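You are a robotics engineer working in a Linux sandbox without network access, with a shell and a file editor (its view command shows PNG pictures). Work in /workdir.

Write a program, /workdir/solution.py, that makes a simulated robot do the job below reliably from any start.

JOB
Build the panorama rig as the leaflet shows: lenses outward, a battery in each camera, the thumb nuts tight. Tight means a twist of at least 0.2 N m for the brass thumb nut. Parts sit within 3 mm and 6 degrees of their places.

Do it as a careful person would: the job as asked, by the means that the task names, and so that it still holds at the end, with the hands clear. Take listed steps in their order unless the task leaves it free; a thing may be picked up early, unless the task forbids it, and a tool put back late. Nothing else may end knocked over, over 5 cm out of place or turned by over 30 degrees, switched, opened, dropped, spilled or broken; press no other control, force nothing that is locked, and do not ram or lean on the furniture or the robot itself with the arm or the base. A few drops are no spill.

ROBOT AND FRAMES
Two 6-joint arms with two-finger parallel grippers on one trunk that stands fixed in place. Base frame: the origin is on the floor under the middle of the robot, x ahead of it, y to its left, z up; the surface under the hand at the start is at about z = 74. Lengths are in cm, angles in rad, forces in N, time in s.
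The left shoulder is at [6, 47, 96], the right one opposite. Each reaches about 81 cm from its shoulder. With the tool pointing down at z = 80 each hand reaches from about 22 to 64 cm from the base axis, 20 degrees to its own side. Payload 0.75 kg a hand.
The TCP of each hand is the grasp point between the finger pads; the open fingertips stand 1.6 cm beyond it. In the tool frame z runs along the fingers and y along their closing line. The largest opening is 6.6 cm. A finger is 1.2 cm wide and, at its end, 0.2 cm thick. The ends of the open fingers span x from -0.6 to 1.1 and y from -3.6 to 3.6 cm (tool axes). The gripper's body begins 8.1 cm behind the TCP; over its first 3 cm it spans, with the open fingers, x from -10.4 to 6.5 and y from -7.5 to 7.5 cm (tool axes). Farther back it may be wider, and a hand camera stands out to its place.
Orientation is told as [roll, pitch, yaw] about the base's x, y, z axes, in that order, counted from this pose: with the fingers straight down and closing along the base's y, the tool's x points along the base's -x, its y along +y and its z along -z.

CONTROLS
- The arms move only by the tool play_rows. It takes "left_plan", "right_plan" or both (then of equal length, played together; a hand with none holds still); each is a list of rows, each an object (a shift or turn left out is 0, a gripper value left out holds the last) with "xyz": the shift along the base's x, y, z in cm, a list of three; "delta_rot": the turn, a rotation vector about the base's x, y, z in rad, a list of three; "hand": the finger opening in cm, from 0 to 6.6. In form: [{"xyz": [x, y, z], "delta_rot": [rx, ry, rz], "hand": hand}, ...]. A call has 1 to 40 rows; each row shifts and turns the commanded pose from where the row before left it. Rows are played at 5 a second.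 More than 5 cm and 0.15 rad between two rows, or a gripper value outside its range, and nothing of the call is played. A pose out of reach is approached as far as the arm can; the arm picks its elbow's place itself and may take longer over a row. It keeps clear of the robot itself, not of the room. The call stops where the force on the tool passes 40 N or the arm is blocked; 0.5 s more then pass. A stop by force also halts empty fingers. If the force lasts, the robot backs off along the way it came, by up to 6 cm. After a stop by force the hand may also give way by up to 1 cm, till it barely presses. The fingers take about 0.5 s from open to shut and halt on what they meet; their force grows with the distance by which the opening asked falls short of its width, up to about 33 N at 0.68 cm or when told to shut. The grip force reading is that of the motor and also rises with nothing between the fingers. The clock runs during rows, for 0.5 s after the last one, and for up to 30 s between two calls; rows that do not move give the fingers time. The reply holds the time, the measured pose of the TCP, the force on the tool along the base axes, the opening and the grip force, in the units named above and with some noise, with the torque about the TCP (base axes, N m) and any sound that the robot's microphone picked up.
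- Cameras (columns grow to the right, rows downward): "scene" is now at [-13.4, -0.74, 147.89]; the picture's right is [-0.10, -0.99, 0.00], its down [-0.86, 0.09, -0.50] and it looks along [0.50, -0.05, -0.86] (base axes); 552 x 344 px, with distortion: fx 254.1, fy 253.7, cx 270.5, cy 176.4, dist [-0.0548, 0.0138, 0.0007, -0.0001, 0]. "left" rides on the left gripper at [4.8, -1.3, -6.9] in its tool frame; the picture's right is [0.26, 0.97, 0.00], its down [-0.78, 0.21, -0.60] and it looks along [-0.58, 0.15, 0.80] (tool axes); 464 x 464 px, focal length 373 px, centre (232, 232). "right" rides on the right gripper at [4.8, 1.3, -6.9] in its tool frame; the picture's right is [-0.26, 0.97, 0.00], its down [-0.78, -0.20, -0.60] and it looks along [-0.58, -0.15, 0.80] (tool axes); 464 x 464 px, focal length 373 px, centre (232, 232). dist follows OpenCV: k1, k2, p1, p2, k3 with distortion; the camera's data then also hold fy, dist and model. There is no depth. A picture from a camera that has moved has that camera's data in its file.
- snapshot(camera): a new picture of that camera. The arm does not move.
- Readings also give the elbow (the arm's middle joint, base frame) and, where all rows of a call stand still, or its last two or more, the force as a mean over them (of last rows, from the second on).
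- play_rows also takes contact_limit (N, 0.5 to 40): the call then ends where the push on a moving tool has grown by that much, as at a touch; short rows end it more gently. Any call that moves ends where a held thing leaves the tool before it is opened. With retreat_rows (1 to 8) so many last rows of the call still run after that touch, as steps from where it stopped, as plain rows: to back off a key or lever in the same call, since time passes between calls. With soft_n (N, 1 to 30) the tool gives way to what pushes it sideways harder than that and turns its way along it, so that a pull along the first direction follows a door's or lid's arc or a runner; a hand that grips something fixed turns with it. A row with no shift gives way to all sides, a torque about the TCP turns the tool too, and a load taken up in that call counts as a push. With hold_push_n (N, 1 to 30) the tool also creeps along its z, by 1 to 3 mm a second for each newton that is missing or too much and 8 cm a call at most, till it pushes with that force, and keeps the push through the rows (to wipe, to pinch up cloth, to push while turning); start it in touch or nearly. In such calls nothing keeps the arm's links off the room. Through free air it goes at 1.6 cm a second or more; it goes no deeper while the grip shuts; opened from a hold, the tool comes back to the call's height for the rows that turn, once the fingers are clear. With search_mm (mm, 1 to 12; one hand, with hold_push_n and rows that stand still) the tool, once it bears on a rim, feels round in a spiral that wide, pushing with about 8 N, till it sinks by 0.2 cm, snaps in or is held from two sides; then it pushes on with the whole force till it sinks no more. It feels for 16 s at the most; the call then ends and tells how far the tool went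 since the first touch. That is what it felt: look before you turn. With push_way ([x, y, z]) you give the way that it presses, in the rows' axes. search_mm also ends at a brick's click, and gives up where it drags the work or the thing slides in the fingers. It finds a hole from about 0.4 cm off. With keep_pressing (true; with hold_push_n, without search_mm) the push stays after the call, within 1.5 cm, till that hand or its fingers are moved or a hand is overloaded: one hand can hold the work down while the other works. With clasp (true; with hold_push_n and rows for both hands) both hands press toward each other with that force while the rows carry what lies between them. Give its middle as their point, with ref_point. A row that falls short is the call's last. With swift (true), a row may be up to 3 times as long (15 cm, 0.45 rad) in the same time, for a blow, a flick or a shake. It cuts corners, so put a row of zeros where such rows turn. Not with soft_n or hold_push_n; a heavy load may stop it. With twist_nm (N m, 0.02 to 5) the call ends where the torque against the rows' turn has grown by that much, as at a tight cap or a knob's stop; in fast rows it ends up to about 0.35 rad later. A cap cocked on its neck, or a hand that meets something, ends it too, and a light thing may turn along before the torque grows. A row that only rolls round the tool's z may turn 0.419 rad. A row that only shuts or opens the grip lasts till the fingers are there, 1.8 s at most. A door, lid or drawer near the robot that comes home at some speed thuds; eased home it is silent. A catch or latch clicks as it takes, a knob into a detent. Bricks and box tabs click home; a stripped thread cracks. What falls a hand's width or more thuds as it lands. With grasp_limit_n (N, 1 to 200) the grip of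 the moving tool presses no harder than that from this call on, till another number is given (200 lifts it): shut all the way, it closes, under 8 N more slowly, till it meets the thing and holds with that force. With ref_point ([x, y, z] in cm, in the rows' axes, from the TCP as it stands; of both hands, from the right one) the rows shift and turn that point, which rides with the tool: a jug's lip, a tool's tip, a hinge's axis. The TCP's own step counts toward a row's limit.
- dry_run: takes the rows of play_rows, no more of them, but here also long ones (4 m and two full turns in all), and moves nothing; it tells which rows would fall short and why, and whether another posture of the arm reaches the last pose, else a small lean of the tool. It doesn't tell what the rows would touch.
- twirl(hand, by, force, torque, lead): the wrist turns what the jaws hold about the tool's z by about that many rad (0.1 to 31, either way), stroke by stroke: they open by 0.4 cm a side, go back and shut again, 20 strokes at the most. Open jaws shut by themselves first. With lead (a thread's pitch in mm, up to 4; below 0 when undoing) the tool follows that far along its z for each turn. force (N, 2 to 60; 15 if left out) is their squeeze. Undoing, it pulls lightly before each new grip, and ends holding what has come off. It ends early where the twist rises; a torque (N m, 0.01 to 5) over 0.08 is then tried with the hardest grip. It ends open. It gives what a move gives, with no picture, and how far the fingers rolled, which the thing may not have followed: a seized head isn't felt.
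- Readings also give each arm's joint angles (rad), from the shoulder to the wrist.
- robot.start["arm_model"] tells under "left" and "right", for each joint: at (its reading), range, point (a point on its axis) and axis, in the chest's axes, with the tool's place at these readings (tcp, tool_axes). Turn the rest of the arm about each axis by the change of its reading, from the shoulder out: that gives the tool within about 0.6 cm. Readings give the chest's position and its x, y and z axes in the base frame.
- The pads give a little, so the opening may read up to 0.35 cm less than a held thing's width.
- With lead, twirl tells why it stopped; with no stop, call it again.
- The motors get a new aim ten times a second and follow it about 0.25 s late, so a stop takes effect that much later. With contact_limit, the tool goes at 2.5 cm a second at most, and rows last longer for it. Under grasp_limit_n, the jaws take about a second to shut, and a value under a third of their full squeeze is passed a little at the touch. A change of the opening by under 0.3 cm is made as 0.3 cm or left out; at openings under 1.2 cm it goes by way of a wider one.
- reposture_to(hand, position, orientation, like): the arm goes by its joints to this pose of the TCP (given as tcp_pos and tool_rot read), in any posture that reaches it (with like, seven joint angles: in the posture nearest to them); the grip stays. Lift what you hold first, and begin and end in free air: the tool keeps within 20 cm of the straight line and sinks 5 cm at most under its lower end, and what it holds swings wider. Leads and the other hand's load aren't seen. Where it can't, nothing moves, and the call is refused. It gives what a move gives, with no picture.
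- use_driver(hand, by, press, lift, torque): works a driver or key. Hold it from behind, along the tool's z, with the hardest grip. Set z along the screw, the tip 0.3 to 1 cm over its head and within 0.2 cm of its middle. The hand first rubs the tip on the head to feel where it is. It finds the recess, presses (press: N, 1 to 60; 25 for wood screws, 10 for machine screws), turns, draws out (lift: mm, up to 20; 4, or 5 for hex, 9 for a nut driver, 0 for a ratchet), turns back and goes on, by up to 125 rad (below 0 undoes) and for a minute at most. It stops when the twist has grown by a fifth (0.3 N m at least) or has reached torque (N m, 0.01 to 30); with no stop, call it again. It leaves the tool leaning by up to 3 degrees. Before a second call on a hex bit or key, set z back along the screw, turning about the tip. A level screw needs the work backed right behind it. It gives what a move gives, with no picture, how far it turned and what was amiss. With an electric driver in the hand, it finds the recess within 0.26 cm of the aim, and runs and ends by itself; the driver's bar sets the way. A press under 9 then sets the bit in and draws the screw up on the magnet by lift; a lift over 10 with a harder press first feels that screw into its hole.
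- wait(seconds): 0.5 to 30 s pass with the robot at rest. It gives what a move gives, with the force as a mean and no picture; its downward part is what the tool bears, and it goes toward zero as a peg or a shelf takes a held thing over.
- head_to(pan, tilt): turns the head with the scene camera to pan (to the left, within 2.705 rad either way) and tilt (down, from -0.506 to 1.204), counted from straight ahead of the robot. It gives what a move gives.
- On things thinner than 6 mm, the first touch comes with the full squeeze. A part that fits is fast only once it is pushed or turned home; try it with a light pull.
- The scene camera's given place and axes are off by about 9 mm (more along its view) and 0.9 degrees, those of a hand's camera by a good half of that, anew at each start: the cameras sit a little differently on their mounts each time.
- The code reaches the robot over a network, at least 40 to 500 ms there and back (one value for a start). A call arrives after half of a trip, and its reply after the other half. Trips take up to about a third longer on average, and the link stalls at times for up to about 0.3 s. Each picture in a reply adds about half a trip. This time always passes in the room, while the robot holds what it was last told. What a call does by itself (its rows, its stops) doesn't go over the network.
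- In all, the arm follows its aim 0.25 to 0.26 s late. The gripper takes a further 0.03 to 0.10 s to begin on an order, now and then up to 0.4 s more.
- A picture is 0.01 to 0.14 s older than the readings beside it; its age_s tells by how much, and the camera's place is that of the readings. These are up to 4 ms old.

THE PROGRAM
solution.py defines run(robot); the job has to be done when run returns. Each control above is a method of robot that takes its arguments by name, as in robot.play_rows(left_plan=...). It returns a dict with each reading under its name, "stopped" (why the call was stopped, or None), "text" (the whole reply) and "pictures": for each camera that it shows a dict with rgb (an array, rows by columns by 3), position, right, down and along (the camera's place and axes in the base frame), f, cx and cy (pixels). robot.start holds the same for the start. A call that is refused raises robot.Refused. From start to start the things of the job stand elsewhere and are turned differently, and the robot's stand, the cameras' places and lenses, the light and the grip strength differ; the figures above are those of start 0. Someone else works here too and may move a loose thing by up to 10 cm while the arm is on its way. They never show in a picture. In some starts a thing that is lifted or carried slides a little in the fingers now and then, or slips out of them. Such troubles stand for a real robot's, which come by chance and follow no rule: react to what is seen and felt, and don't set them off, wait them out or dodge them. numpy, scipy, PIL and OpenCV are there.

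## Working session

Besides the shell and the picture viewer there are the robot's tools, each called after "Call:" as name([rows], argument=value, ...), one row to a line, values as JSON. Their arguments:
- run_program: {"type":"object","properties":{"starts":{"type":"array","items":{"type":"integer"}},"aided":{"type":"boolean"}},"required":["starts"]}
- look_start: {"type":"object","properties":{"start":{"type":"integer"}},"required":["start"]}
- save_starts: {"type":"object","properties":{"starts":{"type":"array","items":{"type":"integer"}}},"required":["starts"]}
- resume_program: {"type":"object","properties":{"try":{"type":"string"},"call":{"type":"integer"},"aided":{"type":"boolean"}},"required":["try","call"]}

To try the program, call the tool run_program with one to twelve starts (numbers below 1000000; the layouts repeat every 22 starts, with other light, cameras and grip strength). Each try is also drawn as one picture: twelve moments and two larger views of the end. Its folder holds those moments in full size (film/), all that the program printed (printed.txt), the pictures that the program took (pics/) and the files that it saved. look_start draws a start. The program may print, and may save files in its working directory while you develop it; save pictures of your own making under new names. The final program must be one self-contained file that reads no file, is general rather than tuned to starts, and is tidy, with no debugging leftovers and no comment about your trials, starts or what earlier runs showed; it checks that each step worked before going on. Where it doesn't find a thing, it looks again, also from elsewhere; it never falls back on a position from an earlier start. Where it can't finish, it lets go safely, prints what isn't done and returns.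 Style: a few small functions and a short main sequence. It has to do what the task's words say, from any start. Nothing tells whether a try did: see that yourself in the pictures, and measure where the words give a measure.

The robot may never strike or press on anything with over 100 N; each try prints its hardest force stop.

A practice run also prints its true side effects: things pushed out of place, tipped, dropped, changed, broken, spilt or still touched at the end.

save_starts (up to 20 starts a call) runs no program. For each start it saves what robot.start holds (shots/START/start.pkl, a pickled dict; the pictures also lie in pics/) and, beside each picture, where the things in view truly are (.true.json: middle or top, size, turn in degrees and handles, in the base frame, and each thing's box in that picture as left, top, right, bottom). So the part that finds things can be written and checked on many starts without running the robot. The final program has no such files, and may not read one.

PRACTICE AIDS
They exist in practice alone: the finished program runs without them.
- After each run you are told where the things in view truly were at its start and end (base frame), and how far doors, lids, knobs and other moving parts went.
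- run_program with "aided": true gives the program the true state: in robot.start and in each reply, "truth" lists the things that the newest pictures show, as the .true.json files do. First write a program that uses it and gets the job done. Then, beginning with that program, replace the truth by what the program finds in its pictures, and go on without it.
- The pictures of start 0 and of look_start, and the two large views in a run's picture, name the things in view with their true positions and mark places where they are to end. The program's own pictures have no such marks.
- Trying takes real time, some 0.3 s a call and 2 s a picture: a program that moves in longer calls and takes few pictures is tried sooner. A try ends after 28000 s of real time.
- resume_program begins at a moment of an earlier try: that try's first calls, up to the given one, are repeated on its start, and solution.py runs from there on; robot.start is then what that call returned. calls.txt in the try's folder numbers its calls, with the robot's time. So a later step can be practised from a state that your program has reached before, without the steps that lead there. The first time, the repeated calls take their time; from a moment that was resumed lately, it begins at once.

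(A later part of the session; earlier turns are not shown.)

```bash
cd /workdir && cat src/d_arm.py src/e_vision.py
```

```text
# ---------------------------------------------------------------- the arms

UPPER_ARM, FOREARM, HAND, BEND = 30.594, 30.0, 19.98, 0.1974
DOWN = turn(Y * PI)
SHOULDERS = {'left': np.array([6, 47.0, 96]), 'right': np.array([6, -47.0, 96])}
MOUNTS = {'left': step_pose([4.78, -1.27, -6.95, -0.5443, -0.4183, 1.263]),
          'right': step_pose([4.78, 1.27, -6.95, -0.448, -0.583, 1.7595])}
ERROR_SPREAD = np.array([0.4] * 3 + [0.008] * 3 + [0.02, 0.015, 0.015, 0.04, 0.04, 0.04] + [0.3] * 3 + [0.006] * 3)
FRICTION = np.array([0.003, 0.012, 0.008, 0.0025, 0.003, 0.005])
WIDE = 6.6


def forward(q):
    """The tool's pose, from the shoulder, for waist, shoulder, elbow, forearm roll, wrist pitch and spin."""
    return (turn(Z * q[0]) @ turn(Y * (q[1] + BEND)) @ shift(Z * UPPER_ARM) @ turn(Y * (q[2] - BEND))
            @ shift(Z * FOREARM) @ turn(Z * q[3]) @ turn(Y * q[4]) @ turn(Z * q[5]) @ shift(Z * HAND))


def backward(T):
    """The joints for tool poses (one or many) counted from the shoulder."""
    x, y, z = np.moveaxis(T[..., :3, 3] - HAND * T[..., :3, 2], -1, 0)
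    waist = np.arctan2(y, x)
    elbow = np.arccos(np.clip((x * x + y * y + z * z - UPPER_ARM ** 2 - FOREARM ** 2) / (2 * UPPER_ARM * FOREARM), -1, 1))
    rise = np.arctan2(np.hypot(x, y), z) - np.arctan2(FOREARM * np.sin(elbow), UPPER_ARM + FOREARM * np.cos(elbow))
    c, s, cp, sp = np.cos(waist), np.sin(waist), np.cos(rise + elbow), np.sin(rise + elbow)
    forearm = np.stack([c * cp, s * cp, -sp, -s, c, 0 * c, c * sp, s * sp, cp], -1).reshape(*np.shape(c), 3, 3)
    M = forearm @ T[..., :3, :3]
    return np.stack([waist, rise - BEND, elbow + BEND, np.arctan2(M[..., 1, 2], M[..., 0, 2]),
                     np.arccos(np.clip(M[..., 2, 2], -1, 1)), np.arctan2(M[..., 2, 1], -M[..., 2, 0])], -1)


def within_limits(q, slack=0.0):
    low, high = [-1.9, -1.5, 0.55, -2.2, 0.22, -2.92], [1.9, 1.19, 2.6, 2.2, 2.08, 2.92]
    return ((q > np.add(low, slack)) & (q < np.subtract(high, slack))).all(-1)


def sag(q):
    """How far the joints' aims must lie from their readings to bear the arm's weight."""
    return np.array([0, -0.0004 * norm(forward(q)[:2, 3]), -0.0105, 0, 0, 0])


def fingers(opening):
    """The two tapering fingers as solids in the tool's frame."""
    one = np.array([[0, 0, 1, -1.55], [0, 0, -1, -7.3], [0, -1, 0, opening / 2], [0, 1, 0.46, -0.913 - opening / 2],
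                    [-1, 0, 0.35, -0.643], [1, 0, 0.314, -1.337]])
    one /= np.linalg.norm(one[:, :3], axis=1, keepdims=True)
    return np.array([one, one * [1, -1, 1, 1]])


def hand_points(opening):
    """Points all over the hand, in the tool's frame."""
    return np.vstack([HAND_BODY, FINGER + Y * opening / 2, FINGER * [1, -1, 1] - Y * opening / 2])


HAND_BODY = np.vstack([skin([((0, 0, -9.15), (2.7, 7.9, 2.2)), ((-6.7, 0, -10.3), (4, 2.8, 2.5)),
                             ((5.1, 0, -8.5), (1.8, 2.3, 2))], 1.1), skin([((0, 0, -17), (3.5, 4, 6))], 2.5)])
FINGER = np.array([(x, y, 1.55 - back) for back in np.r_[0:3:0.4, 3:9:0.8]
                   for x in np.linspace(-0.1 - 0.35 * min(back, 6), 0.85 + 0.314 * min(back, 6), 3 + int(back > 1) * 2)
                   for y in np.linspace(0, 0.2 + 0.46 * back, 2 + int(back > 2))])


class Arm:
    """One arm. Its true pose is the read one with 18 errors: of its foot, its joints and its camera's mount."""

    def __init__(self, robot, side):
        self.robot, self.side, self.shoulder = robot, side, SHOULDERS[side]
        self.load, self.hold, self.width = None, None, 0.0
        self.correct(np.zeros(18))
        self.read(robot.start)
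        self.lose_aim()

    def correct(self, errors):
        self.errors, self.root = errors, shift(self.shoulder) @ step_pose(errors[:6])
        self.mount = step_pose(errors[12:]) @ MOUNTS[self.side]

    def read(self, reply):
        roll, pitch, yaw = reply[self.side + '_tool_rot']
        place = np.array(reply[self.side + '_tcp_pos']) - self.shoulder
        self.q = backward(shift(place) @ turn(Z * yaw) @ turn(Y * pitch) @ turn(X * roll) @ DOWN)
        self.opening, self.reply = reply[self.side + '_opening'], reply
        if self.load:
            self.load.pose = self.tool @ self.hold

    def lose_aim(self):
        """After a call that moved the aim by itself, it is known only roughly."""
        self.aim, self.leads, self.adrift = self.q + sag(self.q), np.array([-FRICTION, FRICTION]), True

    def fix_aim(self):
        """Sets the aim outright, in free air."""
        self.lose_aim()
        T = shift(self.shoulder) @ forward(self.aim) @ DOWN
        angles = np.arctan2(T[2, 1], T[2, 2]), -np.arcsin(T[2, 0]), yaw_of(T)
        try:
            self.read(self.robot.reposture_to(hand=self.side, position=T[:3, 3].tolist(), orientation=list(angles),
                                              like=list(self.reply[self.side + '_joint angles'])))
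            self.adrift = False
        except self.robot.Refused:
            pass

    def tool_at(self, q):
        return self.root @ forward(q + self.errors[6:12])

    def joints_for(self, T):
        return backward(inv(self.root) @ T) - self.errors[6:12]

    def reaches(self, T, slack=0.0):
        return within_limits(self.joints_for(T), slack)

    @property
    def tool(self):
        return self.tool_at(self.q)

    def play(self, aims, opening=None, rest=1, **options):
        """Takes the joints' aims through the given ones, one a row."""
        poses = [forward(q) for q in [self.aim, *aims]]
        rows = [{'xyz': (b - a)[:3, 3].tolist(), 'delta_rot': rotvec(b @ inv(a)).tolist()}
                for a, b in zip(poses, poses[1:])] + [{} for _ in range(rest)]
        if opening is not None:
            rows[0]['hand'] = float(np.clip(opening, 0, WIDE))
        for k in range(0, len(rows), 40):
            self.read(self.robot.play_rows(**{self.side + '_plan': rows[k:k + 40]}, **options))
            if self.reply['stopped']:
                log('STOP',self.side,self.reply['stopped'],self.reply[self.side+'_ft_force'],self.tool[:3,3]) #DEV
                self.lose_aim()
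                return False
        self.aim = np.array([self.aim, *aims][-1])
        return True

    def follow(self, path, pace=3.0, learn=True, **options):
        """Moves through joint readings. Each joint is aimed beyond its goal by what its friction and sag take."""
        q, lead, ways, aims = self.q, self.aim - self.q - sag(self.q), np.zeros(6), [self.aim]
        for goal in path:
            going = np.abs(goal - q) > 3e-4
            ways = np.where(going, np.sign(goal - q), ways)
            lead = np.where(going, self.leads[(ways > 0) * 1, range(6)], lead)
            q = np.where(going, goal, q)
            aim = q + lead + sag(q)
            gap = pose_step(inv(forward(aims[-1])) @ forward(aim))
            count = max(1, np.abs(aim - aims[-1])[1:].sum() / 0.4, norm(gap[:3]) / pace, norm(gap[3:]) / 0.11)
            aims += list(np.linspace(aims[-1], aim, int(np.ceil(count)) + 1)[1:])
        start, last = self.q, aims[-1] - aims[-2]
        easing = [aims[-1] - part * last for part in (0.45, 0.15)] if np.abs(last).max() > 0.03 else []
        if not self.play(aims[1:-1] + easing + aims[-1:], **options):
            return False
        if learn:
            self.learn_leads(ways, self.q - start)
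        return True

    def learn_leads(self, ways, travel):
        far, leads = np.abs(travel).max() > 0.06, self.aim - self.q - sag(self.q)
        for joint in np.flatnonzero(ways):
            way, k = ways[joint], int(ways[joint] > 0)
            surprise = leads[joint] - self.leads[k, joint]
            if not far and way * travel[joint] < 3e-4:
                surprise += way * 7e-4
            self.leads[k, joint] += surprise
            self.leads[1 - k, joint] += surprise * far

    def line(self, goal, pace=2.0, start=None, **options):
        start = self.tool if start is None else start
        gap = pose_step(inv(start) @ goal)
        count = int(np.ceil(max(norm(gap[:3]) / pace, norm(gap[3:]) / 0.09, 1)))
        path = [self.joints_for(start @ step_pose(gap * k / count)) for k in range(1, count + 1)]
        return self.follow(path, **options)

    def sink(self, depth, spin=0.0, **options):
        """Shifts the aim straight down and spins the wrist, so that the joints keep their leads."""
        count = int(max(abs(depth) / 0.7, abs(spin) / 0.39)) + 1
        aims = [self.aim + self.joints_for(shift(-Z * depth * part) @ self.tool) - self.q + np.eye(6)[5] * spin * part
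                for part in np.arange(1, count + 1) / count]
        return self.play(aims, **options)

    def relax(self, **options):
        """Takes the strain off the joints, so that none of them creeps on."""
        return self.play([self.q + sag(self.q) + self.leads.mean(0)], **options)

    def raised(self, T, height):
        """The joints for a pose straight above T, drawn in as far as the arm's length asks."""
        wrist = apply(T, -Z * HAND) + Z * height - self.root[:3, 3]
        return self.joints_for(shift(Z * height - unit(wrist) * max(norm(wrist) - 59.5, 0)) @ T)

    def settle(self, goal, point=0 * Z, within=0.1, tries=7):
        """Brings a point that rides on the tool to where it is with the tool at `goal`."""
        for attempt in range(tries + 1):
            error = apply(goal, point) - apply(self.tool, point)
            aligned = norm(rotvec(inv(self.tool) @ goal)) < 0.006 + 0.08 * within
            if (aligned and norm(error * [1, 1, 0.5]) < within) or attempt == tries:
                return norm(error * [1, 1, 0.5]) < 2 * within
            q = self.joints_for(goal)
            if aligned:
                effect = [apply(self.tool_at(self.q + 1e-4 * d), point) - apply(self.tool, point) for d in np.eye(6)[:3]]
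                q = self.q + np.r_[np.linalg.solve(np.transpose(effect), error * 1e-4), 0, 0, 0]
            if not self.follow([q]):
                return False

    def twist(self):
        return self.reply[self.side + '_torque'][2]

    def jaws(self, opening, **options):
        return self.play([], opening, rest=2, **options)

    def snap(self):
        return View(self, self.robot.snapshot(camera=self.side)['pictures'][self.side])

    def viewpoint(self, target, span, spin, lean, sway, lowest):
        """A tool pose from which the camera sees `target` between the fingers; it leans out as far as it must."""
        sight = unit(self.mount[:3, 2] - 0.14 * self.mount[:3, 1])
        heading = shift(target) @ turn(Z * np.arctan2(*(target - self.shoulder)[1::-1]))
        for more in np.arange(0, 1.0, 0.08):
            T = heading @ turn(-Y * (lean + more)) @ turn(X * sway) @ turn(Z * spin) @ DOWN @ shift(-self.mount[:3, 3])
            T = T @ shift(-sight * max(span, (T[2, 3] - lowest) / min(T[2, :3] @ sight, -0.01)))
            if self.reaches(T, 0.05):
                return T
        return None


# ---------------------------------------------------------------- seeing

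class View:
    """A picture of a hand camera, with the arm's readings."""

    def __init__(self, arm, picture):
        self.arm, self.q, self.opening = arm, arm.q, arm.opening
        self.rgb, self.f = picture['rgb'], picture['f']
        self.centre = np.array([picture['cx'], picture['cy']]) - 0.5
        self.light = np.percentile(self.rgb[:300:4, ::4].reshape(-1, 3).mean(1), 70)
        self.colour, self.mixed = None, None
        self.locate()

    def locate(self):
        self.tool = self.arm.tool_at(self.q)
        self.pose = self.tool @ self.arm.mount
        self.eye, self.fingers = self.pose[:3, 3], moved(self.tool, fingers(self.opening))

    def channel(self, colour):
        if colour != self.colour:
            self.colour = colour
            self.mixed = cv2.GaussianBlur(self.rgb @ np.float32(np.divide(colour, self.light)), (0, 0), 0.7)
        return self.mixed

    def project(self, points):
        local = apply(inv(self.pose), points)
        return local[..., :2] / np.maximum(local[..., 2:], 0.1) * self.f + self.centre, local[..., 2]

    def holds(self, pixels, border=4):
        return ((pixels > border) & (pixels < np.array(self.rgb.shape[1::-1]) - 1 - border)).all(-1)


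def sample(image, pixels):
    flat = pixels.reshape(-1, pixels.shape[-2], 2).astype(np.float32)
    return cv2.remap(image, flat, None, cv2.INTER_LINEAR, borderMode=cv2.BORDER_REPLICATE).reshape(pixels.shape[:-1])


def screens(view, at, size, others):
    """The solids that may stand between the camera and a thing."""
    solids, way = [view.fingers - [0, 0, 0, 0.12]], at - view.eye
    for other in others:
        part = np.clip((other.at - view.eye) @ way / (way @ way), 0, 1)
        if norm(view.eye + part * way - other.at) < other.shape.size + size:
            solids.append(moved(other.pose, other.shape.solids))
    return np.vstack(solids)


def showing(view, shape, pose, solids):
    """The edge samples that should show: places, dark sides, pixels, depths and whether their sign is known."""
    eye, edges = apply(inv(pose), view.eye), shape.edges
    side = cross(edges[:, 3:6], unit(edges[:, :3] - eye))
    keep = ((side * edges[:, 6:9]).sum(1) >= 0) & ((side * edges[:, 9:12]).sum(1) >= 0) & ((side * side).sum(1) > 0.07)
    edges, side = edges[keep], unit(side[keep])
    points = edges[:, :3] + side * edges[:, 12:13]
    pixels, depth = view.project(apply(pose, points))
    keep = view.holds(pixels) & (depth > 1)
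    keep[keep] = ~hidden(eye, points[keep], np.vstack([shape.cores, solids @ pose]))
    return points[keep], side[keep], pixels[keep], depth[keep], edges[keep, 13] > 0


def nearest_step(image, pixels, normals, signed, reach):
    """How far along each normal the picture turns dark, and by how much."""
    steps = np.arange(-reach - 1, reach + 1.01, 0.5)
    line = pixels[:, None] + steps[:, None] * normals[:, None]
    beside = (normals[:, ::-1] * [1, -1])[:, None]
    profile = sample(image, np.array([line - beside, line, line + beside])).mean(0)
    slope = profile[:, :-2] - profile[:, 2:]
    slope = np.where(signed[:, None], slope, np.abs(slope))
    before, here, after = slope[:, :-2], slope[:, 1:-1], slope[:, 2:]
    merit = np.sqrt(np.maximum(here, 0)) * ((here >= before) & (here > after)) * np.exp(-(steps[2:-2] / reach) ** 2)
    best = np.arange(len(pixels)), merit.argmax(1)
    fine = 0.25 * (before - after)[best] / np.minimum((before - 2 * here + after)[best], -1e-6)
    return steps[2:-2][best[1]] + np.clip(fine, -0.25, 0.25), here[best] * (merit[best] > 0)


def measure(view, shape, pose, solids, reach):
    """For each edge sample: how its pixel moves with the pose, how far off it is, and how clear."""
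    points, side, pixels, depth, signed = showing(view, shape, pose, solids)
    if len(points) == 0:
        return np.zeros((0, 8))
    normals = (side @ (inv(view.pose) @ pose)[:3, :3].T)[:, :2]
    offset, contrast = nearest_step(view.channel(shape.colour), pixels, unit(normals), signed, reach)
    gain = side * (view.f / depth / np.linalg.norm(normals, axis=1))[:, None]
    return np.c_[gain, cross(points, gain), offset, np.clip((contrast - 0.008) / 0.03, 0, 1)]


class Fit:
    """A shape's pose fitted to the edges in some views.

    `spread` says how far the guess may be off along and about the `axes` (cm, rad); `support` is the share of the
    edges that were found.
    """

    def __init__(self, shape, guess, views, others=(), reaches=(8, 5, 3, 2), spread=(1.0, 0.3), axes=UPRIGHT):
        self.shape, self.pose = shape, guess
        views = [v for v in views if v.holds(v.project(guess[:3, 3])[0], -shape.size * 15)]
        solids = [screens(v, guess[:3, 3], shape.size, others) for v in views]
        prior = np.kron(np.eye(2), (inv(axes) @ guess)[:3, :3]) / np.repeat(spread, 6 // len(spread))[:, None]
        prior = 2 * prior.T @ prior
        for reach in reaches:
            rows = np.vstack([np.zeros((0, 8))] + [measure(v, shape, self.pose, s, reach) for v, s in zip(views, solids)])
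            J, offset, clear = rows[:, :6], rows[:, 6], rows[:, 7]
            drift, x = pose_step(inv(guess) @ self.pose), np.zeros(6)
            for _ in range(4):
                weighted = J.T * (clear / (1 + ((offset - J @ x) / (0.3 * reach)) ** 2))
                x = np.linalg.solve(weighted @ J + prior, weighted @ offset - prior @ drift)
            self.pose = self.pose @ step_pose(x)
        self.information, self.count = weighted @ J, len(rows)
        self.hits = (clear * np.exp(-0.5 * ((offset - J @ x) / 1.2) ** 2)).sum()
        self.support = self.hits / (self.count + 5)
        self.merit = self.hits - 0.45 * self.count


def nudge(views, shape, guess, others=(), reach=24, yaws=(0,)):
    """The guess, turned and slid at its height to where its edges meet the most contrast."""
    at = guess[:3, 3]
    steps = slice(-reach, reach + 1, 2 + reach // 50)
    moves = np.mgrid[steps, steps, :1].reshape(3, -1).T * norm(views[0].eye - at) / views[0].f
    poses, scores = [spun(guess, yaw) for yaw in yaws], np.zeros((len(yaws), len(moves)))
    for view in views:
        image = cv2.GaussianBlur(view.channel(shape.colour), (0, 0), 1.2)
        solids, slides = screens(view, at, shape.size, others), view.project(at + moves)[0] - view.project(at)[0]
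        for pose, score in zip(poses, scores):
            _, side, pixels, _, signed = showing(view, shape, pose, solids)
            if len(pixels):
                few = slice(None, None, 1 + len(pixels) // 200)
                normals, spots = unit((side[few] @ (inv(view.pose) @ pose)[:3, :3].T)[:, :2]), pixels[few] + slides[:, None]
                fall = sample(image, spots - normals) - sample(image, spots + normals)
                score += np.tanh(np.where(signed[few], fall, np.abs(fall) / 2) / 0.04).sum(1) / (len(normals) + 10)
    yaw, move = cheapest(-scores)
    return shift(moves[move]) @ poses[yaw] if scores.max() > 0 else guess


def open_part(view):
    """1 where the fingers leave the picture free."""
    free = np.ones(view.rgb.shape[:2], np.float32)
    corners = np.array([*itertools.product((-0.5, 1.3), (-0.3, 0.6), [1.9]), *itertools.product((-2, 2.5), (-0.3, 2.8), [-3])])
    for s in (1, -1):
        finger = apply(view.tool, (corners + Y * view.opening / 2) * [1, s, 1])
        cv2.fillConvexPoly(free, cv2.convexHull(np.int32(view.project(finger)[0])), 0)
    return free


def mosaic(views, z, layers):
    """The mean over the views of layers(the picture as seen from above at height z)."""
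    total, count = 0, 0.3
    cells = np.array([[0, CELL, CORNER[0]], [CELL, 0, CORNER[1]], [0, 0, z], [0, 0, 1]])
    for view in views:
        lens = np.array([[view.f, 0, view.centre[0]], [0, view.f, view.centre[1]], [0, 0, 1]])
        warp = np.float32(lens @ (inv(view.pose) @ cells)[:3])

        def flat(image):
            return cv2.warpPerspective(image, warp, CELLS[::-1], flags=cv2.INTER_LINEAR | cv2.WARP_INVERSE_MAP)

        depth = warp[2, 0] * GRID[1] + (warp[2, 1] * GRID[0] + warp[2, 2])
        weight = cv2.erode(flat(open_part(view)), np.ones((3, 3))) * np.clip((60 - depth) / 25, 0, 1) * (depth > 5)
        total, count = total + layers(view, flat) * weight, count + weight
    return total / count


def hunt(views, shape, rest, z, top, yaws, count, where=1.0):
    """The likeliest poses of a shape that rests with its origin at height z, from its edges `top` above that."""
    def slopes(view, flat):
        image = flat(cv2.blur(view.channel(shape.colour), (3, 3)))
        both = np.array([cv2.Sobel(image, cv2.CV_32F, *d) for d in ((0, 1), (1, 0))]) / 8
        return both / (np.hypot(*both) + 0.04)

    edges = placed(rest, shape.edges)
    side = cross(edges[:, 3:6], -Z)
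    keep = (((side * edges[:, 6:9]).sum(1) >= -1e-6) & ((side * edges[:, 9:12]).sum(1) >= -1e-6)
            & (np.abs(edges[:, 5]) < 0.1) & (np.abs(edges[:, 2] - top) < 0.45))
    points, side = (edges[:, :3] + side * edges[:, 12:13])[keep], side[keep]
    maps = [cv2.GaussianBlur(s, (0, 0), 0.8) for s in mosaic(views, z + top, slopes)]
    radius, scores = int(np.linalg.norm(points[:, :2], axis=1).max() / CELL) + 2, []
    for yaw in yaws:
        R, kernels = turn(Z * yaw), np.zeros((2, 2 * radius + 1, 2 * radius + 1), np.float32)
        cells = tuple((apply(R, points)[:, :2] / CELL).round().astype(int).T + radius)
        for axis in range(2):
            np.add.at(kernels[axis], cells, -apply(R, side)[:, axis] / len(points))
        scores.append(sum(cv2.filter2D(m, -1, k, borderType=cv2.BORDER_CONSTANT) for m, k in zip(maps, kernels)))
    best, which = np.max(scores, 0) * where, np.argmax(scores, 0)
    peaks = np.argwhere(best == cv2.dilate(best, np.ones((9, 9))))
    peaks = peaks[np.argsort(-best[tuple(peaks.T)])[:count]]
    return [(best[i, j], level(*PLACES[i, j], z, yaws[which[i, j]]) @ rest) for i, j in peaks if best[i, j] > 0.01]
```

```bash
cd /workdir && cat src/f_world.py src/g_plan.py
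```

```text
# ---------------------------------------------------------------- what stands where

HALF_CIRCLE, THIRD_CIRCLE = np.arange(0, PI, PI / 15), np.arange(0, 2 * PI / 3, 0.06)
RESTING = (0.6, 0.6, 0.12, 0.03, 0.03, 0.2)
# For each kind: how many there are, the support from which a find is sure, its least brightness in its own colour mix,
# the turns that look alike from above, the yaws that look different, and the ways it may rest (attitude, height of
# its origin, height of its telling edges above that).
Kind = namedtuple('Kind', 'count sure brightness twins yaws rests')
KINDS = {
    BASE: Kind(1, 0.6, 0, [UPRIGHT], THIRD_CIRCLE, [(UPRIGHT, 0.4, FLOOR_OF_BASE)]),
    PLATE: Kind(1, 0.65, 0.25, [UPRIGHT], THIRD_CIRCLE, [(UPRIGHT, 0.3, 0.48)]),
    CAMERA: Kind(6, 0.68, -0.5, HALF_TURNS, HALF_CIRCLE, [(UPRIGHT, 3.5, 3.1), (FLAT, 1.3, 0.9), (SIDEWAYS, 2.3, 1.9)]),
    BATTERY: Kind(6, 0.55, 0.17, [turn(X * k * PI / 2) for k in range(4)], HALF_CIRCLE,
                  [(UPRIGHT, 1.9, 1.55), (FLAT, 0.5, 0.45)]),
    NUT: Kind(3, 0.6, 0.22, [UPRIGHT, INVERTED], [0], [(UPRIGHT, 1.0, 0.45)]),
    TUBE: Kind(3, 0.6, 0, [UPRIGHT], HALF_CIRCLE, [(FLAT, 0.7, 0), (UPRIGHT, 4.2, 3.72)]),
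}


def sight_base(view, guess, others=(), reach=0, yaws=(0,)):
    """The base as this view alone shows it: its pose in the camera, and the weights of that pose's errors."""
    if not view.holds(view.project(guess[:3, 3])[0], 20):
        return None
    fit = Fit(BASE, nudge([view], BASE, guess, others, reach, yaws) if reach else guess, [view], others, (6, 4, 3, 2, 2))
    if fit.support < 0.55 or fit.hits < 90:
        return None
    tool = inv(fit.pose) @ view.tool
    lever = np.block([[tool[:3, :3], cross(tool[:3, 3], tool[:3, :3].T).T], [np.zeros((3, 3)), tool[:3, :3]]])
    spread = lever @ np.diag(np.repeat([0.012, 0.0008], 3) ** 2) @ lever.T + 0.5 * np.linalg.inv(fit.information)
    return view, inv(view.pose) @ fit.pose, np.linalg.cholesky(np.linalg.inv(spread)).T


def calibrate(arms, sightings):
    """Finds both arms' errors from sightings of the base, which stands level on the mat. Returns its pose."""
    def misses(x):
        for arm, errors in zip(arms, x[3:].reshape(2, 18)):
            arm.correct(errors * ERROR_SPREAD)
        base = level(*x[:2], MAT_TOP, x[2])
        return np.array([weights @ pose_step(inv(view.arm.tool_at(view.q) @ view.arm.mount @ seen) @ base)
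                         for view, seen, weights in sightings])

    first = sightings[0][0].pose @ sightings[0][1]
    x = np.r_[first[:2, 3], yaw_of(first), np.concatenate([arm.errors / ERROR_SPREAD for arm in arms])]
    trust = np.ones((len(sightings), 1))
    for _ in range(4):
        x = least_squares(lambda x: np.r_[x[3:], (trust * misses(x)).ravel()], x, max_nfev=3).x
        sizes = np.linalg.norm(misses(x), axis=1, keepdims=True)
        trust = 1 / np.sqrt(1 + (sizes / max(4, 1.5 * np.median(sizes))) ** 4)
    return level(*x[:2], MAT_TOP, x[2])


def spot_base(views):
    """A first pose of the base, from the single view that shows it best."""
    finds = [(*hunt([view], BASE, UPRIGHT, MAT_TOP, FLOOR_OF_BASE, [0], 1)[0], view) for view in views]
    for _, guess, view in sorted(finds, key=lambda find: -find[0])[:5]:
        sighting = sight_base(view, guess, (), 8, THIRD_CIRCLE)
        if sighting:
            pose = view.pose @ sighting[1]
            return level(*pose[:2, 3], MAT_TOP, yaw_of(pose))
    return None


def find_fixtures(views, base):
    """The mat, the leaflet behind it, and the tray and the stand on it."""
    def best(shape, z, top, yaws, where):
        fits = [Fit(shape, guess, views, [base], spread=(1, 1, 0.05, 0.01, 0.01, 0.1))
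                for _, guess in hunt(views, shape, UPRIGHT, z, top, yaws, 3, where)]
        return Thing(shape, max(fits, key=lambda fit: fit.merit).pose)

    yaws = np.linspace(-0.14, 0.14, 15)
    mat = best(MAT, MAT_TOP, 0, yaws, 1.0)
    return [mat, best(LEAFLET, TABLE + 0.3, 0, np.arange(-0.6, 0.6, 0.02), inside(mat.pose, (18, -25), (45, 25))),
            best(TRAY, MAT_TOP, 1.6, yaws, inside(mat.pose, -MAT_HALF, MAT_HALF)),
            best(STAND, MAT_TOP, 1.0, yaws, inside(mat.pose, -MAT_HALF, MAT_HALF))]


def nearest_views(views, at, count=7):
    seeing = [v for v in views if v.holds(v.project(at)[0], 15) and v.project(at)[1] > 3
              and not hidden(v.eye, at[None], v.fingers)[0]]
    return sorted(seeing, key=lambda v: norm(v.eye - at))[:count]


def levelled(shape, pose):
    """The nearest pose that rests flat on the mat or the table."""
    k = np.abs(pose[2, :3]).argmax()
    flat = shift(pose[:3, 3]) @ turn(cross(pose[:3, k] * np.sign(pose[2, k]), Z)) @ rot_only(pose)
    lowest = apply(flat, shape.points)[:, 2].min()
    return shift(Z * (min(TABLE, MAT_TOP, key=lambda z: abs(z - lowest)) - lowest)) @ flat


def best_fit(shape, guesses, *args, favour=0.0):
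    """The best of the fits from some guesses; the first has a head start of `favour` in support."""
    fits = [Fit(shape, guess, *args) for guess in guesses]
    return max(fits, key=lambda fit: fit.merit + favour * fit.count * (fit is fits[0]))


def identify(shape, guess, views, others):
    """The best fit near a guess, among all turns that look alike."""
    views, kind = nearest_views(views, guess[:3, 3]), KINDS[shape]
    if not views:
        return Fit(shape, guess, views)
    best = None
    for reach in (24, 60):
        fit = best_fit(shape, [guess, nudge(views[:5], shape, guess, others, reach, kind.yaws)], views, others, (12, 8, 5))
        for _ in range(2 * (fit.support > 0.3)):
            fit = best_fit(shape, [fit.pose @ twin for twin in kind.twins], views, others, (8, 5, 3, 2))
        flat = Fit(shape, levelled(shape, fit.pose), views, others, (4, 3, 2), RESTING)
        fit = flat if flat.support > 0.9 * fit.support else fit
        best = fit if best is None or fit.support > best.support else best
        if not 0.3 < best.support < kind.sure:
            break
    return best


def find_loose(shape, views, others, wanted, where, hints=()):
    """Fits of things of a kind that are not among the others, the best first."""
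    kind, guesses, fits = KINDS[shape], [(9, hint) for hint in hints], []
    for rest, z, top in kind.rests:
        z += TABLE + 0.4
        likeness = mosaic(views, z, lambda view, flat: flat(np.float32(view.channel(shape.colour) > kind.brightness)))
        likeness = cv2.GaussianBlur(likeness, (0, 0), 0.3 * min(shape.size, 3) / CELL)
        guesses += hunt(views, shape, rest, z, top, kind.yaws, wanted + 6, where * likeness)
    for _, guess in sorted(guesses, key=lambda find: -find[0]):
        sure = [Thing(shape, fit.pose) for fit in fits if fit.support > kind.sure]
        known = [thing for thing in others + sure if thing.shape is shape]
        if len(sure) < wanted and all(norm((thing.at - guess[:3, 3])[:2]) > shape.size * 0.7 for thing in known):
            fit = identify(shape, guess, views, others + sure)
            thing = Thing(shape, fit.pose)
            if (fit.support > 0.3 and where[cell_of(thing.at)] and thing.points()[:, 2].min() > TABLE - 1
                    and all(thing.gap_to(other) > -0.4 for other in others + sure if norm(other.at - thing.at) < 12)):
                fits.append(fit)
                log('   ',shape.name,fit.pose[:3,3],round(fit.support,2),fit.count,round(np.degrees(np.arccos(fit.pose[2,2])))) #DEV
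    return sorted(fits, key=lambda fit: -fit.support)



# ---------------------------------------------------------------- planning

PAD = np.array([0.35, 0, 0.6])
GAP, LOOK = 1.4, 7.0  # how much wider than a thing the fingers open, and from how far back the hand looks at it
MARGINS, MARGIN_COSTS = (0.3, 0.6, 1.0, 2.0), (np.inf, 2.0, 0.7, 0.2, 0.0)


class Relief:
    """The heights of the mat and the things on the table, grown by each of the margins."""

    def __init__(self, mat, things):
        self.floor = np.where(inside(mat.pose, -MAT_HALF - 0.3, MAT_HALF + 0.3), MAT_TOP, TABLE)
        self.tops = np.float32(np.where(inside(mat.pose, (-99, -99), (99, WALL_Y)), 99, PLATFORM_TOP * (PLACES[..., 0] < 18)))
        boxes = np.vstack([apply(thing.pose, thing.shape.corners) for thing in things])
        for box in boxes[np.argsort(boxes[..., 2].max(1))]:
            hull = cv2.convexHull(np.int32((box[:, 1::-1] - CORNER[::-1]) / CELL * 8))
            cv2.fillConvexPoly(self.tops, hull, float(box[:, 2].max()), shift=3)
        discs = [np.uint8(np.hypot(*np.mgrid[-8:9, -8:9]) * CELL <= margin) for margin in MARGINS]
        self.maps = np.stack([np.maximum(self.floor + 0.12, cv2.dilate(self.tops, disc) + margin / 2)
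                              for disc, margin in zip(discs, MARGINS)], -1).astype(np.float32)

    def depths(self, poses, points):
        """For each pose and margin, how deep the points that it carries dip into the relief."""
        world = np.float32(poses[:, :3, :3]) @ np.float32(points.T) + np.float32(poses[:, :3, 3:])
        i, j = (np.clip((world[:, k] - CORNER[k]) / CELL + 0.5, 0, CELLS[k] - 1).astype(int) for k in range(2))
        return (self.maps[i, j] - world[:, 2, :, None]).max(1)

    def room(self):
        """The map of the distances to the nearest thing."""
        return cv2.distanceTransform(np.uint8(self.tops == 0), cv2.DIST_L2, 5) * CELL


# The tool's pose on a thing, the width that the shut fingers hold, the span that the open ones must clear, and a cost.
Grip = namedtuple('Grip', 'pose width span cost')


def pinches(point, axis, width, backs=(0,), cost=0.0):
    """Grips from all round a closing axis, with the pads at a point or so far back from it."""
    grips = []
    for angle, y, back in itertools.product(np.arange(24) * PI / 12, (axis, -axis), backs):
        z, T = np.cos(angle) * np.roll(axis, 1) + np.sin(angle) * np.roll(axis, 2), shift(point)
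        T[:3, :3] = np.transpose([cross(y, z), y, z])
        grips.append(Grip(T @ shift(-PAD - Z * back), width, width, cost + 0.4 * back))
    return grips


def repeated(grips, twins):
    return [grip._replace(pose=twin @ grip.pose) for twin in twins for grip in grips]


GRIPS = {
    BASE: repeated([Grip(pocket @ shift(Z * 2.12) @ turn(X * s * lean) @ turn(Z * s * PI / 2) @ DOWN @ shift(-PAD),
                         3.18, 3.18, lean) for pocket, s in zip(POCKETS, (1, -1)) for lean in (0.25, 0.35, 0.45, 0.51)],
                   spins(3)),
    CAMERA: pinches((0.3, 0.4, 1.55), X, 3.1) + pinches(0 * Z, Y, 4.6, (0, 0.5)) + pinches(1.8 * Z, Y, 4.6),
    BATTERY: (pinches(1.05 * Z, X, 1.1) + pinches(0 * Z, X, 1.1, cost=0.1)
              + pinches(0 * Z, Y, 3.2, (0, 0.65, 0.9)) + pinches(0 * Z, Z, 3.4, (0, 0.65, 0.9))),
    TUBE: repeated(pinches(2.8 * Z, X, 1.4) + pinches(1.6 * Z, X, 1.4, (0.5, 0.8)), spins(8, PI)),
    PLATE: repeated(pinches(2.0 * Z, X, 2.8), spins(12, PI)),
    NUT: repeated(pinches(0 * Z, X, 2.6, (0.15, 0.65)), spins(8, PI)),
}
# Closing axis, width, and the values of x, y and z to which the fingertips may come.
FACES = {
    CAMERA: [(X, 3.1, ([0.3], [-0.2, 0.4, 1], [0.95, 1.55, 2.15])),
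             (Y, 4.6, ([-0.4, 0, 0.4], [0], [-2.3, -1.2, 0, 1.2, 2.3]))],
    BATTERY: [(X, 1.1, ([0], [-1, 0, 1], [-1.1, 0, 1.1])), (Y, 3.2, ([-0.15, 0, 0.15], [0], [-1, 0, 1])),
              (Z, 3.4, ([-0.15, 0, 0.15], [-0.9, 0, 0.9], [0]))],
}


def rough_grips(thing):
    """More grips for a thing that is hard to reach: near its edges, and askew about the vertical."""
    grips, up = [], thing.pose[2, :3]
    for axis, width, lattice in FACES.get(thing.shape, []):
        for point in np.array([*itertools.product(*lattice)]):
            pinched = [g for g in pinches(point, axis, width, (0.8,)) if up @ g.pose[:3, 2] < -0.3 and abs(up @ axis) < 0.5]
            for grip, skew in itertools.product(pinched, (0, -0.2, 0.2, -0.4, 0.4)):
                pose = shift(point) @ turn(up * skew) @ shift(-point) @ grip.pose
                x, y, z = apply(inv(pose), thing.shape.points).T
                y = y[(z < 1.8) & (np.abs(x - 0.37) < 1.3 - 0.33 * z)]
                grips.append(Grip(pose @ shift(Y * (y.max() + y.min()) / 2), width, np.ceil(np.ptp(y) * 4) / 4,
                                  1 + 0.4 * norm(point) + 5 * abs(skew)))
    return [grip for grip in grips if grip.span < WIDE - 0.8]


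def grip_costs(arm, grips, poses, relief, upright=1.0):
    """For each pose of a thing and each grip, the cost of having the open hand there; infinite where it cannot be."""
    holds, _, spans, extras = (np.array(column) for column in zip(*grips))
    tools = np.reshape(poses, (len(poses), 1, 4, 4)) @ holds
    leans = np.arccos(np.clip(-tools[..., 2, 2], -1, 1))
    costs, able = np.full(leans.shape, np.inf), leans < 1.25
    able[able] = arm.reaches(tools[able], 0.02) & arm.reaches(tools[able] @ shift(-Z * LOOK), -0.05)
    for span in np.unique(spans):
        pairs, points = np.argwhere(able & (spans == span)), hand_points(min(span + GAP, WIDE))
        for k in range(0, len(pairs), 400):
            some = tuple(pairs[k:k + 400].T)
            clear = (relief.depths(tools[some], points) < 0).sum(1)
            costs[some] = 1 + np.take(MARGIN_COSTS, clear) + ~arm.reaches(tools[some], 0.1)
    return costs + upright * leans * (0.5 + leans) + extras


def pick_costs(arms, grips, thing, relief):
    """The costs, for each arm and grip, of taking a thing where it lies; grips like those that failed cost more."""
    holds = np.array([grip.pose for grip in grips])
    failures = sum(np.abs(holds - failed.pose).sum((1, 2)) < 1.5 for failed in thing.failed_grips)
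    return np.vstack([grip_costs(arm, grips, [thing.pose], relief) for arm in arms]) + 2.5 * failures


Leg = namedtuple('Leg', 'thing arm grip pose goal')


def route(arms, grips, starts, stops, goals, relief, fitter=None):
    """The first leg of the cheapest way for one of some things to one of the goals, with regrasps at the stops.

    `starts` pairs each thing with its pick costs. Only the `fitter`, if given, may end the way, and it should not
    lean there. The leg's goal is that goal's number, or None if it ends at a stop.
    """
    def at_goals(arm):
        return grip_costs(arm, grips, goals, relief, 12.0 if fitter else 1.0) + (0 if fitter in (None, arm) else np.inf)

    poses, first = [*goals, *stops], len(goals)
    costs = np.array([np.vstack([at_goals(arm), grip_costs(arm, grips, stops, relief)]) for arm in arms])
    to_go = np.r_[np.zeros(first), np.full(len(stops), np.inf)]
    for _ in range(4):
        onward = (costs + to_go[:, None]).min(1, keepdims=True)
        to_go[first:] = 2 + (costs + onward).min((0, 2))[first:]
    totals = np.array([picks[:, None] for _, picks in starts]) + costs + to_go[:, None]
    start, arm, place, grip = cheapest(totals)
    log('route',starts[0][0].shape.name,totals.min((1,2,3))) #DEV
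    if np.isinf(totals.min()):
        return None
    return Leg(starts[start][0], arms[arm], grips[grip], poses[place], place if place < first else None)


def resting(shape, spots, attitudes, relief):
    """Poses in which a thing stands free at the spots."""
    poses = np.array([shift(spot - Z * apply(attitude, shape.points)[:, 2].min()) @ spin @ attitude
                      for spot in spots for attitude in attitudes for spin in spins(12)]).reshape(-1, 4, 4)
    return list(poses[relief.depths(shift(Z * 0.2) @ poses, shape.points)[:, 2] < 0])
```

```bash
cd /workdir && cat src/h_skills.py
```

```text
# ---------------------------------------------------------------- the bench: moving, looking, picking and putting

HOMES = {'left': level(30, 38, 100) @ DOWN, 'right': level(30, -38, 100) @ DOWN}
OVERVIEW = {'right': [(37, -46), (60, -46), (59, -19), (35, -16)], 'left': [(35, 32), (60, 33), (62, 10), (36, 8)]}
# Ways to look at a place: the distance, and the tool's spin, lean and sway.
BASE_VIEWS = [(22, -2.5, 0.6, 0), (26, -1.5, 0, 0.35), (24, -1.5, 0.3, -0.3), (28, 0, -0.2, 0), (24, 1.5, 0.3, 0.3),
              (26, 1.5, 0, -0.35), (22, 2.5, 0.6, 0)]
CLOSE_VIEWS = [(28, -2.2, 0, 0), (19, -1.3, 0, 0), (19, 0, 0, 0), (19, 1.3, 0, 0), (28, 2.2, 0, 0)]
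HANDOVER = np.array([38.0, -2.0])
STABLE = {BASE: [], CAMERA: [UPRIGHT, inv(FLAT), SIDEWAYS, inv(SIDEWAYS)], BATTERY: [UPRIGHT, FLAT, SIDEWAYS],
          TUBE: [UPRIGHT], PLATE: [UPRIGHT], NUT: [UPRIGHT, SIDEWAYS]}


class Stuck(Exception):
    pass


class Bench:
    """Both arms, and what is known to stand on the table."""

    def __init__(self, robot):
        self.left, self.right = self.arms = [Arm(robot, side) for side in SHOULDERS]
        self.mat, self.table, self.site, self.things = None, None, None, []

    def others(self, *skipped):
        return [thing for thing in self.things if thing not in skipped]

    def all(self, shape, fitted=False):
        return [thing for thing in self.things if thing.shape is shape and thing.fitted == fitted]

    def clutter(self):
        return [thing for shape in (PLATE, CAMERA, BATTERY, NUT) for thing in self.all(shape)]

    def missing(self, shape):
        return KINDS[shape].count - sum(thing.shape is shape for thing in self.things)

    def required(self, shape):
        """The loose things of a kind, of which there has to be one."""
        if not self.all(shape):
            self.search()
        if not self.all(shape):
            raise Stuck(f'a {shape.name} was not found')
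        return self.all(shape)

    @property
    def base(self):
        return self.required(BASE)[0]

    def relief(self, *skipped):
        return Relief(self.mat, self.others(*skipped))

    def travel(self, arm, goal, opening=None, land=True):
        """Up, across and down to the goal, no higher than the things on the way ask. The other arm makes room."""
        for other in self.arms:
            if other is not arm and norm((other.tool - HOMES[other.side])[:3, 3]) > 5 and goal is not HOMES[arm.side]:
                self.travel(other, HOMES[other.side])
        start, end = arm.tool, arm.joints_for(goal)
        count = int(max(np.abs(end - arm.q).max() / 0.11, norm((goal - start)[:3, 3]) / 1.5)) + 2
        poses = np.array([arm.tool_at(q) for q in np.linspace(arm.q, end, count)])
        points = hand_points(max(arm.opening, opening or 0))
        if arm.load:
            points = np.vstack([points, apply(arm.hold, arm.load.shape.points)])
        lowest = (poses[:, 2, :3] @ points.T).min(1) + poses[:, 2, 3]
        needs = 88 - lowest
        if self.mat:
            needs = np.maximum(self.relief(arm.load).depths(poses, points)[:, -1] + 0.6, MAT_TOP + 1.6 - lowest)
        needs = np.max([np.r_[needs[1:], 0], needs, np.r_[0, needs[:-1]]], 0)
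        heights = np.minimum(np.maximum.accumulate(needs), np.maximum.accumulate(needs[::-1])[::-1])
        if heights[0] > 0.3 and not arm.follow([arm.raised(start, h) for h in np.arange(heights[0], 0, -1.5)[::-1]], 1.5):
            return False
        if arm.adrift:
            arm.fix_aim()
        if not arm.follow([arm.raised(T, h) for T, h in zip(poses, heights)][1:], opening=opening):
            return False
        descent = [arm.raised(goal, h) for h in np.arange(0, heights[-1], 1.5)[::-1]]
        return not land or heights[-1] < 0.1 or arm.follow(descent, 1.5)

    def views_of(self, arm, target, ways):
        goals = [arm.viewpoint(np.array(target), *way, 85 if self.mat else 91) for way in ways]
        return [arm.snap() for goal in goals if goal is not None and self.travel(arm, goal, WIDE, not self.mat)]

    def overview(self, arm, spins=(-1.9, 0, 1.9)):
        return [view for k, place in enumerate(OVERVIEW[arm.side])
                for view in self.views_of(arm, (*place, 76), [(32, spin, 0, 0) for spin in spins[::1 - 2 * (k % 2)]])]

    def survey(self):
        """Calibrates the arms on the base and finds everything on the table."""
        views, base = self.overview(self.right), None
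        base = spot_base(views)
        if base is not None:
            views += self.views_of(self.right, base[:3, 3] + Z, BASE_VIEWS)
        views += self.overview(self.left)
        if base is None:
            base = spot_base(views + self.overview(self.right, (-1, 1)))
            if base is None:
                raise Stuck('the base was not found')
            views += self.views_of(self.right, base[:3, 3] + Z, BASE_VIEWS)
        views += self.views_of(self.left, base[:3, 3] + Z, BASE_VIEWS)
        for reach in (40, 0):
            sightings = [sight_base(view, base, (), reach, np.linspace(-0.12, 0.12, 7)) for view in views]
            if not any(sightings):
                raise Stuck('the base was not seen well enough')
            base = calibrate(self.arms, [sighting for sighting in sightings if sighting])
            for view in views:
                view.locate()
        self.site, self.things = base, [Thing(BASE, base)]
        self.mat, leaflet, tray, stand = find_fixtures(views, self.base)
        self.things += [leaflet, tray, stand] + [Thing(TUBE, stand.pose @ shift([0, y, 4.75])) for y in PEGS]
        self.table = inside(self.mat.pose, (-21, -61), (45, 61)) & ~inside(leaflet.pose, (0, -22), (40, 22))
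        self.search(views)

    def find(self, views, inspected, lost):
        """Adds the missing things that the views show, and returns the places of doubtful ones."""
        doubtful = []
        for shape in filter(self.missing, KINDS):
            hints = [lost.pose] if lost and lost.shape is shape else []
            for fit in find_loose(shape, views, self.things, self.missing(shape), self.table, hints):
                thing = Thing(shape, fit.pose)
                seen_closely = any(norm((thing.at - place)[:2]) < 4 for place in inspected)
                if self.missing(shape) and all(thing.gap_to(other) > -0.4 for other in self.things):
                    if fit.support > (0.47 if seen_closely else KINDS[shape].sure):
                        self.things.append(thing)
                    elif not seen_closely:
                        doubtful.append(thing)
        return [thing.at for thing in doubtful if self.missing(thing.shape)]

    def search(self, views=(), lost=None):
        """Looks for what is missing: closely where a thing was lost and at doubtful finds, then all over the table."""
        views, inspected, sweeps = list(views), [], [self.right, self.left]
        places = self.find(views, inspected, lost) if views else [lost.at] if lost else []
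        while any(map(self.missing, KINDS)):
            place = places[0] if places else (lost or self.mat).at
            log('search',{s.name:self.missing(s) for s in KINDS if self.missing(s)},places[:3]) #DEV
            if places and len(inspected) < 7 - 2 * len(sweeps):
                inspected.append(place)
                arm = min(self.arms, key=lambda arm: norm(arm.shoulder - place))
                views += self.views_of(arm, (*place[:2], 76), CLOSE_VIEWS)
            elif sweeps:
                sweeps.sort(key=lambda arm: norm(arm.shoulder - place))
                views += self.overview(sweeps.pop(0), (-2.3, -0.8, 0.8, 2.3))
            else:
                return
            places = self.find(views, inspected, lost)

    def lose(self, thing):
        log('LOST',thing.shape.name,thing.at) #DEV
        self.things.remove(thing)
        self.search(lost=thing)

    def refit(self, thing, view, spread=RESTING, reach=30, twins=(UPRIGHT,), least=0.5):
        """Corrects a thing's pose from one view, if that shows it."""
        others = self.others(thing)
        guesses = [thing.pose] + ([nudge([view], thing.shape, thing.pose, others, reach)] if reach else [])
        fit = best_fit(thing.shape, guesses, [view], others, (8, 5, 3, 2, 2), spread, favour=0.02)
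        if len(twins) > 1:
            fit = best_fit(thing.shape, [fit.pose @ twin for twin in twins], [view], others, (5, 3, 2), spread, favour=0.12)
        log('  refit',thing.shape.name,'%.2f'%fit.support,fit.count,(fit.pose-thing.pose)[:3,3],np.degrees(rotvec(fit.pose@inv(thing.pose)))); show(view,[(thing.shape,fit.pose)],others) #DEV
        if fit.support > least:
            self.place(thing, fit.pose)
        return fit.support > least

    def place(self, thing, pose):
        """Takes note of a thing's pose; with the base goes all that is built on it."""
        change = pose @ inv(thing.pose)
        for part in self.things:
            if part is thing or (part.fitted and thing.shape is BASE):
                part.pose = change @ part.pose

    def holding(self, arm):
        """Whether the load is still between the fingers; if it isn't, it is looked for."""
        thing = arm.load
        if arm.opening < arm.width - 0.45:
            arm.load = None
            self.lose(thing)
        return arm.load is not None

    def regard(self, arm):
        """Corrects how the load lies in the fingers. Returns the view, if it showed the load."""
        thing, view = arm.load, arm.snap()
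        slips = [step_pose([x, 0, z, 0, 0, 0]) for z in (0, -0.5, 0.5, 1, 1.6) for x in (0, -0.6, 0.6)]
        for swings in [0], [0, -0.25, 0.25, -0.5, 0.5]:
            guesses = [view.tool @ slip @ shift(PAD) @ turn(Y * swing) @ shift(-PAD) @ arm.hold
                       for swing in swings for slip in slips]
            fit = best_fit(thing.shape, guesses, [view], (), (12, 8, 5, 3, 2, 2), (0.4, 0.12, 0.4, 0.02, 0.12, 0.02),
                           view.tool, favour=0.08)
            if fit.support > 0.55:
                break
        log('  hold',thing.shape.name,'%.2f'%fit.support,fit.count,(inv(view.tool)@fit.pose-arm.hold)[:3,3],np.degrees(rotvec(inv(view.tool)@fit.pose@inv(arm.hold))),arm.opening); show(view,[(thing.shape,fit.pose)],[]) #DEV
        if fit.support < 0.4:
            return None
        thing.pose, arm.hold = fit.pose, inv(view.tool) @ fit.pose
        return view

    def pick(self, thing, arm, grip):
        """Looks at a thing from close by and takes it, unless it lies otherwise than was planned for."""
        planned = thing.pose @ grip.pose
        if not self.travel(arm, planned @ shift(-Z * LOOK), grip.span + GAP):
            thing.failed_grips.append(grip)
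            return False
        if not self.refit(thing, arm.snap(), twins=KINDS[thing.shape].twins):
            self.lose(thing)
            return False
        goal = thing.pose @ grip.pose
        if norm((goal - planned)[:3, 3]) > 0.7 or norm(rotvec(inv(planned) @ goal)) > 0.2:
            return False
        near = goal @ shift(-Z * 2.5)
        if arm.line(near):
            arm.settle(near, Z, 0.2, 3)
            if arm.line(goal, 1.0, start=near) and arm.settle(goal, Z, 0.25, 2):
                off = apply(inv(goal) @ arm.tool, PAD) - PAD
                arm.jaws(0, grasp_limit_n=200)
                log('  shut',thing.shape.name,arm.side,off,arm.opening,grip[1:],'lean %.0f'%np.degrees(np.arccos(-goal[2,2]))) #DEV
                if grip.width - 0.45 < arm.opening < grip.span + 0.3:
                    arm.load, arm.width, arm.hold = thing, grip.width, shift(-off * [1, 0, 1]) @ inv(grip.pose)
                    return True
        log('MISSED',thing.shape.name,apply(inv(goal) @ arm.tool, PAD) - PAD,arm.reply[arm.side+'_ft_force']) #DEV
        thing.failed_grips.append(grip)
        self.let_go(arm, grip.span)
        return False

    def let_go(self, arm, span=0.0):
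        arm.load = None
        arm.jaws((span or arm.opening + 0.1) + GAP)
        arm.line(arm.tool @ shift(-Z * LOOK), 1.5)

    def carry(self, arm, pose):
        """Takes the load to a pose. Returns whether it is still held."""
        for _ in range(3):
            arrived = self.travel(arm, pose @ inv(arm.hold))
            if not arrived:
                arm.play([], rest=2)
            if not self.holding(arm) or arrived:
                break
        return arm.load is not None

    def put(self, arm, pose):
        thing = arm.load
        if self.carry(arm, shift(Z * 1.8) @ pose):
            self.regard(arm)
            goal = pose @ inv(arm.hold)
            if arm.line(shift(Z * 0.7) @ goal, 1.0):
                arm.line(shift(Z * -0.3) @ goal, 0.5, learn=False)
            log('  down',(thing.pose-pose)[:3,3]) #DEV
            self.let_go(arm)
            thing.pose = shift((thing.at - pose[:3, 3]) * [1, 1, 0]) @ pose
            if not self.refit(thing, arm.snap()):
                self.lose(thing)

    def set_down(self, arm):
        """Puts the load on a free place, as it is held."""
        thing, relief = arm.load, self.relief(arm.load)
        poses = resting(thing.shape, self.spots(thing.shape, 2), [rot_only(levelled(thing.shape, thing.pose))], relief)
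        costs = grip_costs(arm, [Grip(inv(arm.hold), arm.width, arm.width, 0)], poses, relief)
        if np.isinf(costs).all():
            raise Stuck(f'no place was found for the {thing.shape.name}')
        self.put(arm, poses[costs.argmin()])

    def spots(self, shape, handovers=0):
        """Free flat places for a thing: a handy one for each arm, and some that both arms reach."""
        relief, foot = self.relief(), shape.size - (shape is CAMERA)
        room, (left, right) = relief.room(), (away(arm.shoulder) for arm in self.arms)
        on_mat = inside(self.mat.pose, min(foot, 3) - MAT_HALF, MAT_HALF - min(foot, 3))
        free = on_mat | ~inside(self.mat.pose, -MAT_HALF - foot - 1.5, MAT_HALF + foot + 1.5)
        free &= inside(self.mat.pose, (-14, -53), (40, 53)) & (room > foot + 1) & (away(self.site[:, 3]) > foot + 10.5)
        crowding = 2 * ~on_mat - 1.5 * np.minimum(room, foot + 5)
        hindrance = 2 * np.maximum(19 - away(self.site[:, 3]), 0) + np.maximum(foot + 9 - away(HANDOVER), 0)
        wishes = [hindrance + (right - 44) ** 2 / 15, hindrance + (left - 47) ** 2 / 15]
        spots = []
        for wish in wishes + [left + 5 * np.maximum(right - 56, 0)] * handovers:
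            cell = cheapest(np.where(free, wish + crowding, np.inf))
            spots += [np.r_[PLACES[cell], relief.floor[cell]]] if free[cell] else []
            free &= away(PLACES[cell]) > 3.5
        return spots

    def park(self, thing):
        """Takes a thing by any grip to a handy place, lying as it does. Returns whether there was a way to try."""
        grips, relief = GRIPS[thing.shape] + rough_grips(thing), self.relief(thing)
        picks = pick_costs(self.arms, grips, thing, relief)
        few = np.argsort(picks.min(0))[:200]
        goals = resting(thing.shape, self.spots(thing.shape), [rot_only(thing.pose)], relief)
        leg = route(self.arms, [grips[k] for k in few], [(thing, picks[:, few])], [], goals, relief) if goals else None
        if leg: log('park',thing.shape.name,thing.at,leg.arm.side,'->',leg.pose[:3,3],leg.grip[1:]) #DEV
        if leg and self.pick(*leg[:3]):
            thing.times_parked += 1
            self.put(leg.arm, leg.pose)
        return leg is not None

    def make_way(self, things):
        """Parks one of some things that no good grip takes, or else a neighbour of theirs."""
        def gap(thing):
            return min(norm(thing.at - other.at) for other in things)

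        near = [thing for thing in self.clutter() if gap(thing) < 22 and thing.times_parked < 4]
        if not any(map(self.park, sorted(near, key=lambda thing: gap(thing) + 6 * thing.times_parked))):
            raise Stuck(f'no way was found to take a {things[0].shape.name}')

    def fetch(self, things, goals, fitter=None):
        """Does one leg of the way of one of the things to one of the goals.

        The last leg is returned, with the thing still in the hand.
        """
        shape, relief = things[0].shape, self.relief(*things[:len(things) == 1])
        starts = [(thing, pick_costs(self.arms, GRIPS[shape], thing, self.relief(thing))) for thing in things]
        stops = resting(shape, self.spots(shape, 3), STABLE[shape], self.relief())
        leg = route(self.arms, GRIPS[shape], starts, stops, goals, relief, fitter)
        if leg: log('leg',shape.name,leg.thing.at,leg.arm.side,'->',leg.pose[:3,3],leg.goal) #DEV
        if leg is None:
            self.make_way(things)
        elif self.pick(*leg[:3]):
            if leg.goal is not None:
                return leg
            self.put(leg.arm, leg.pose)
        return None

    def withdraw(self):
        """Sets down what is held and takes both hands clear."""
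        for arm in self.arms:
            try:
                if arm.load:
                    self.set_down(arm)
                self.travel(arm, HOMES[arm.side])
            except (Stuck, arm.robot.Refused) as trouble:
                print(f'The {arm.side} hand could not withdraw: {trouble}')
```

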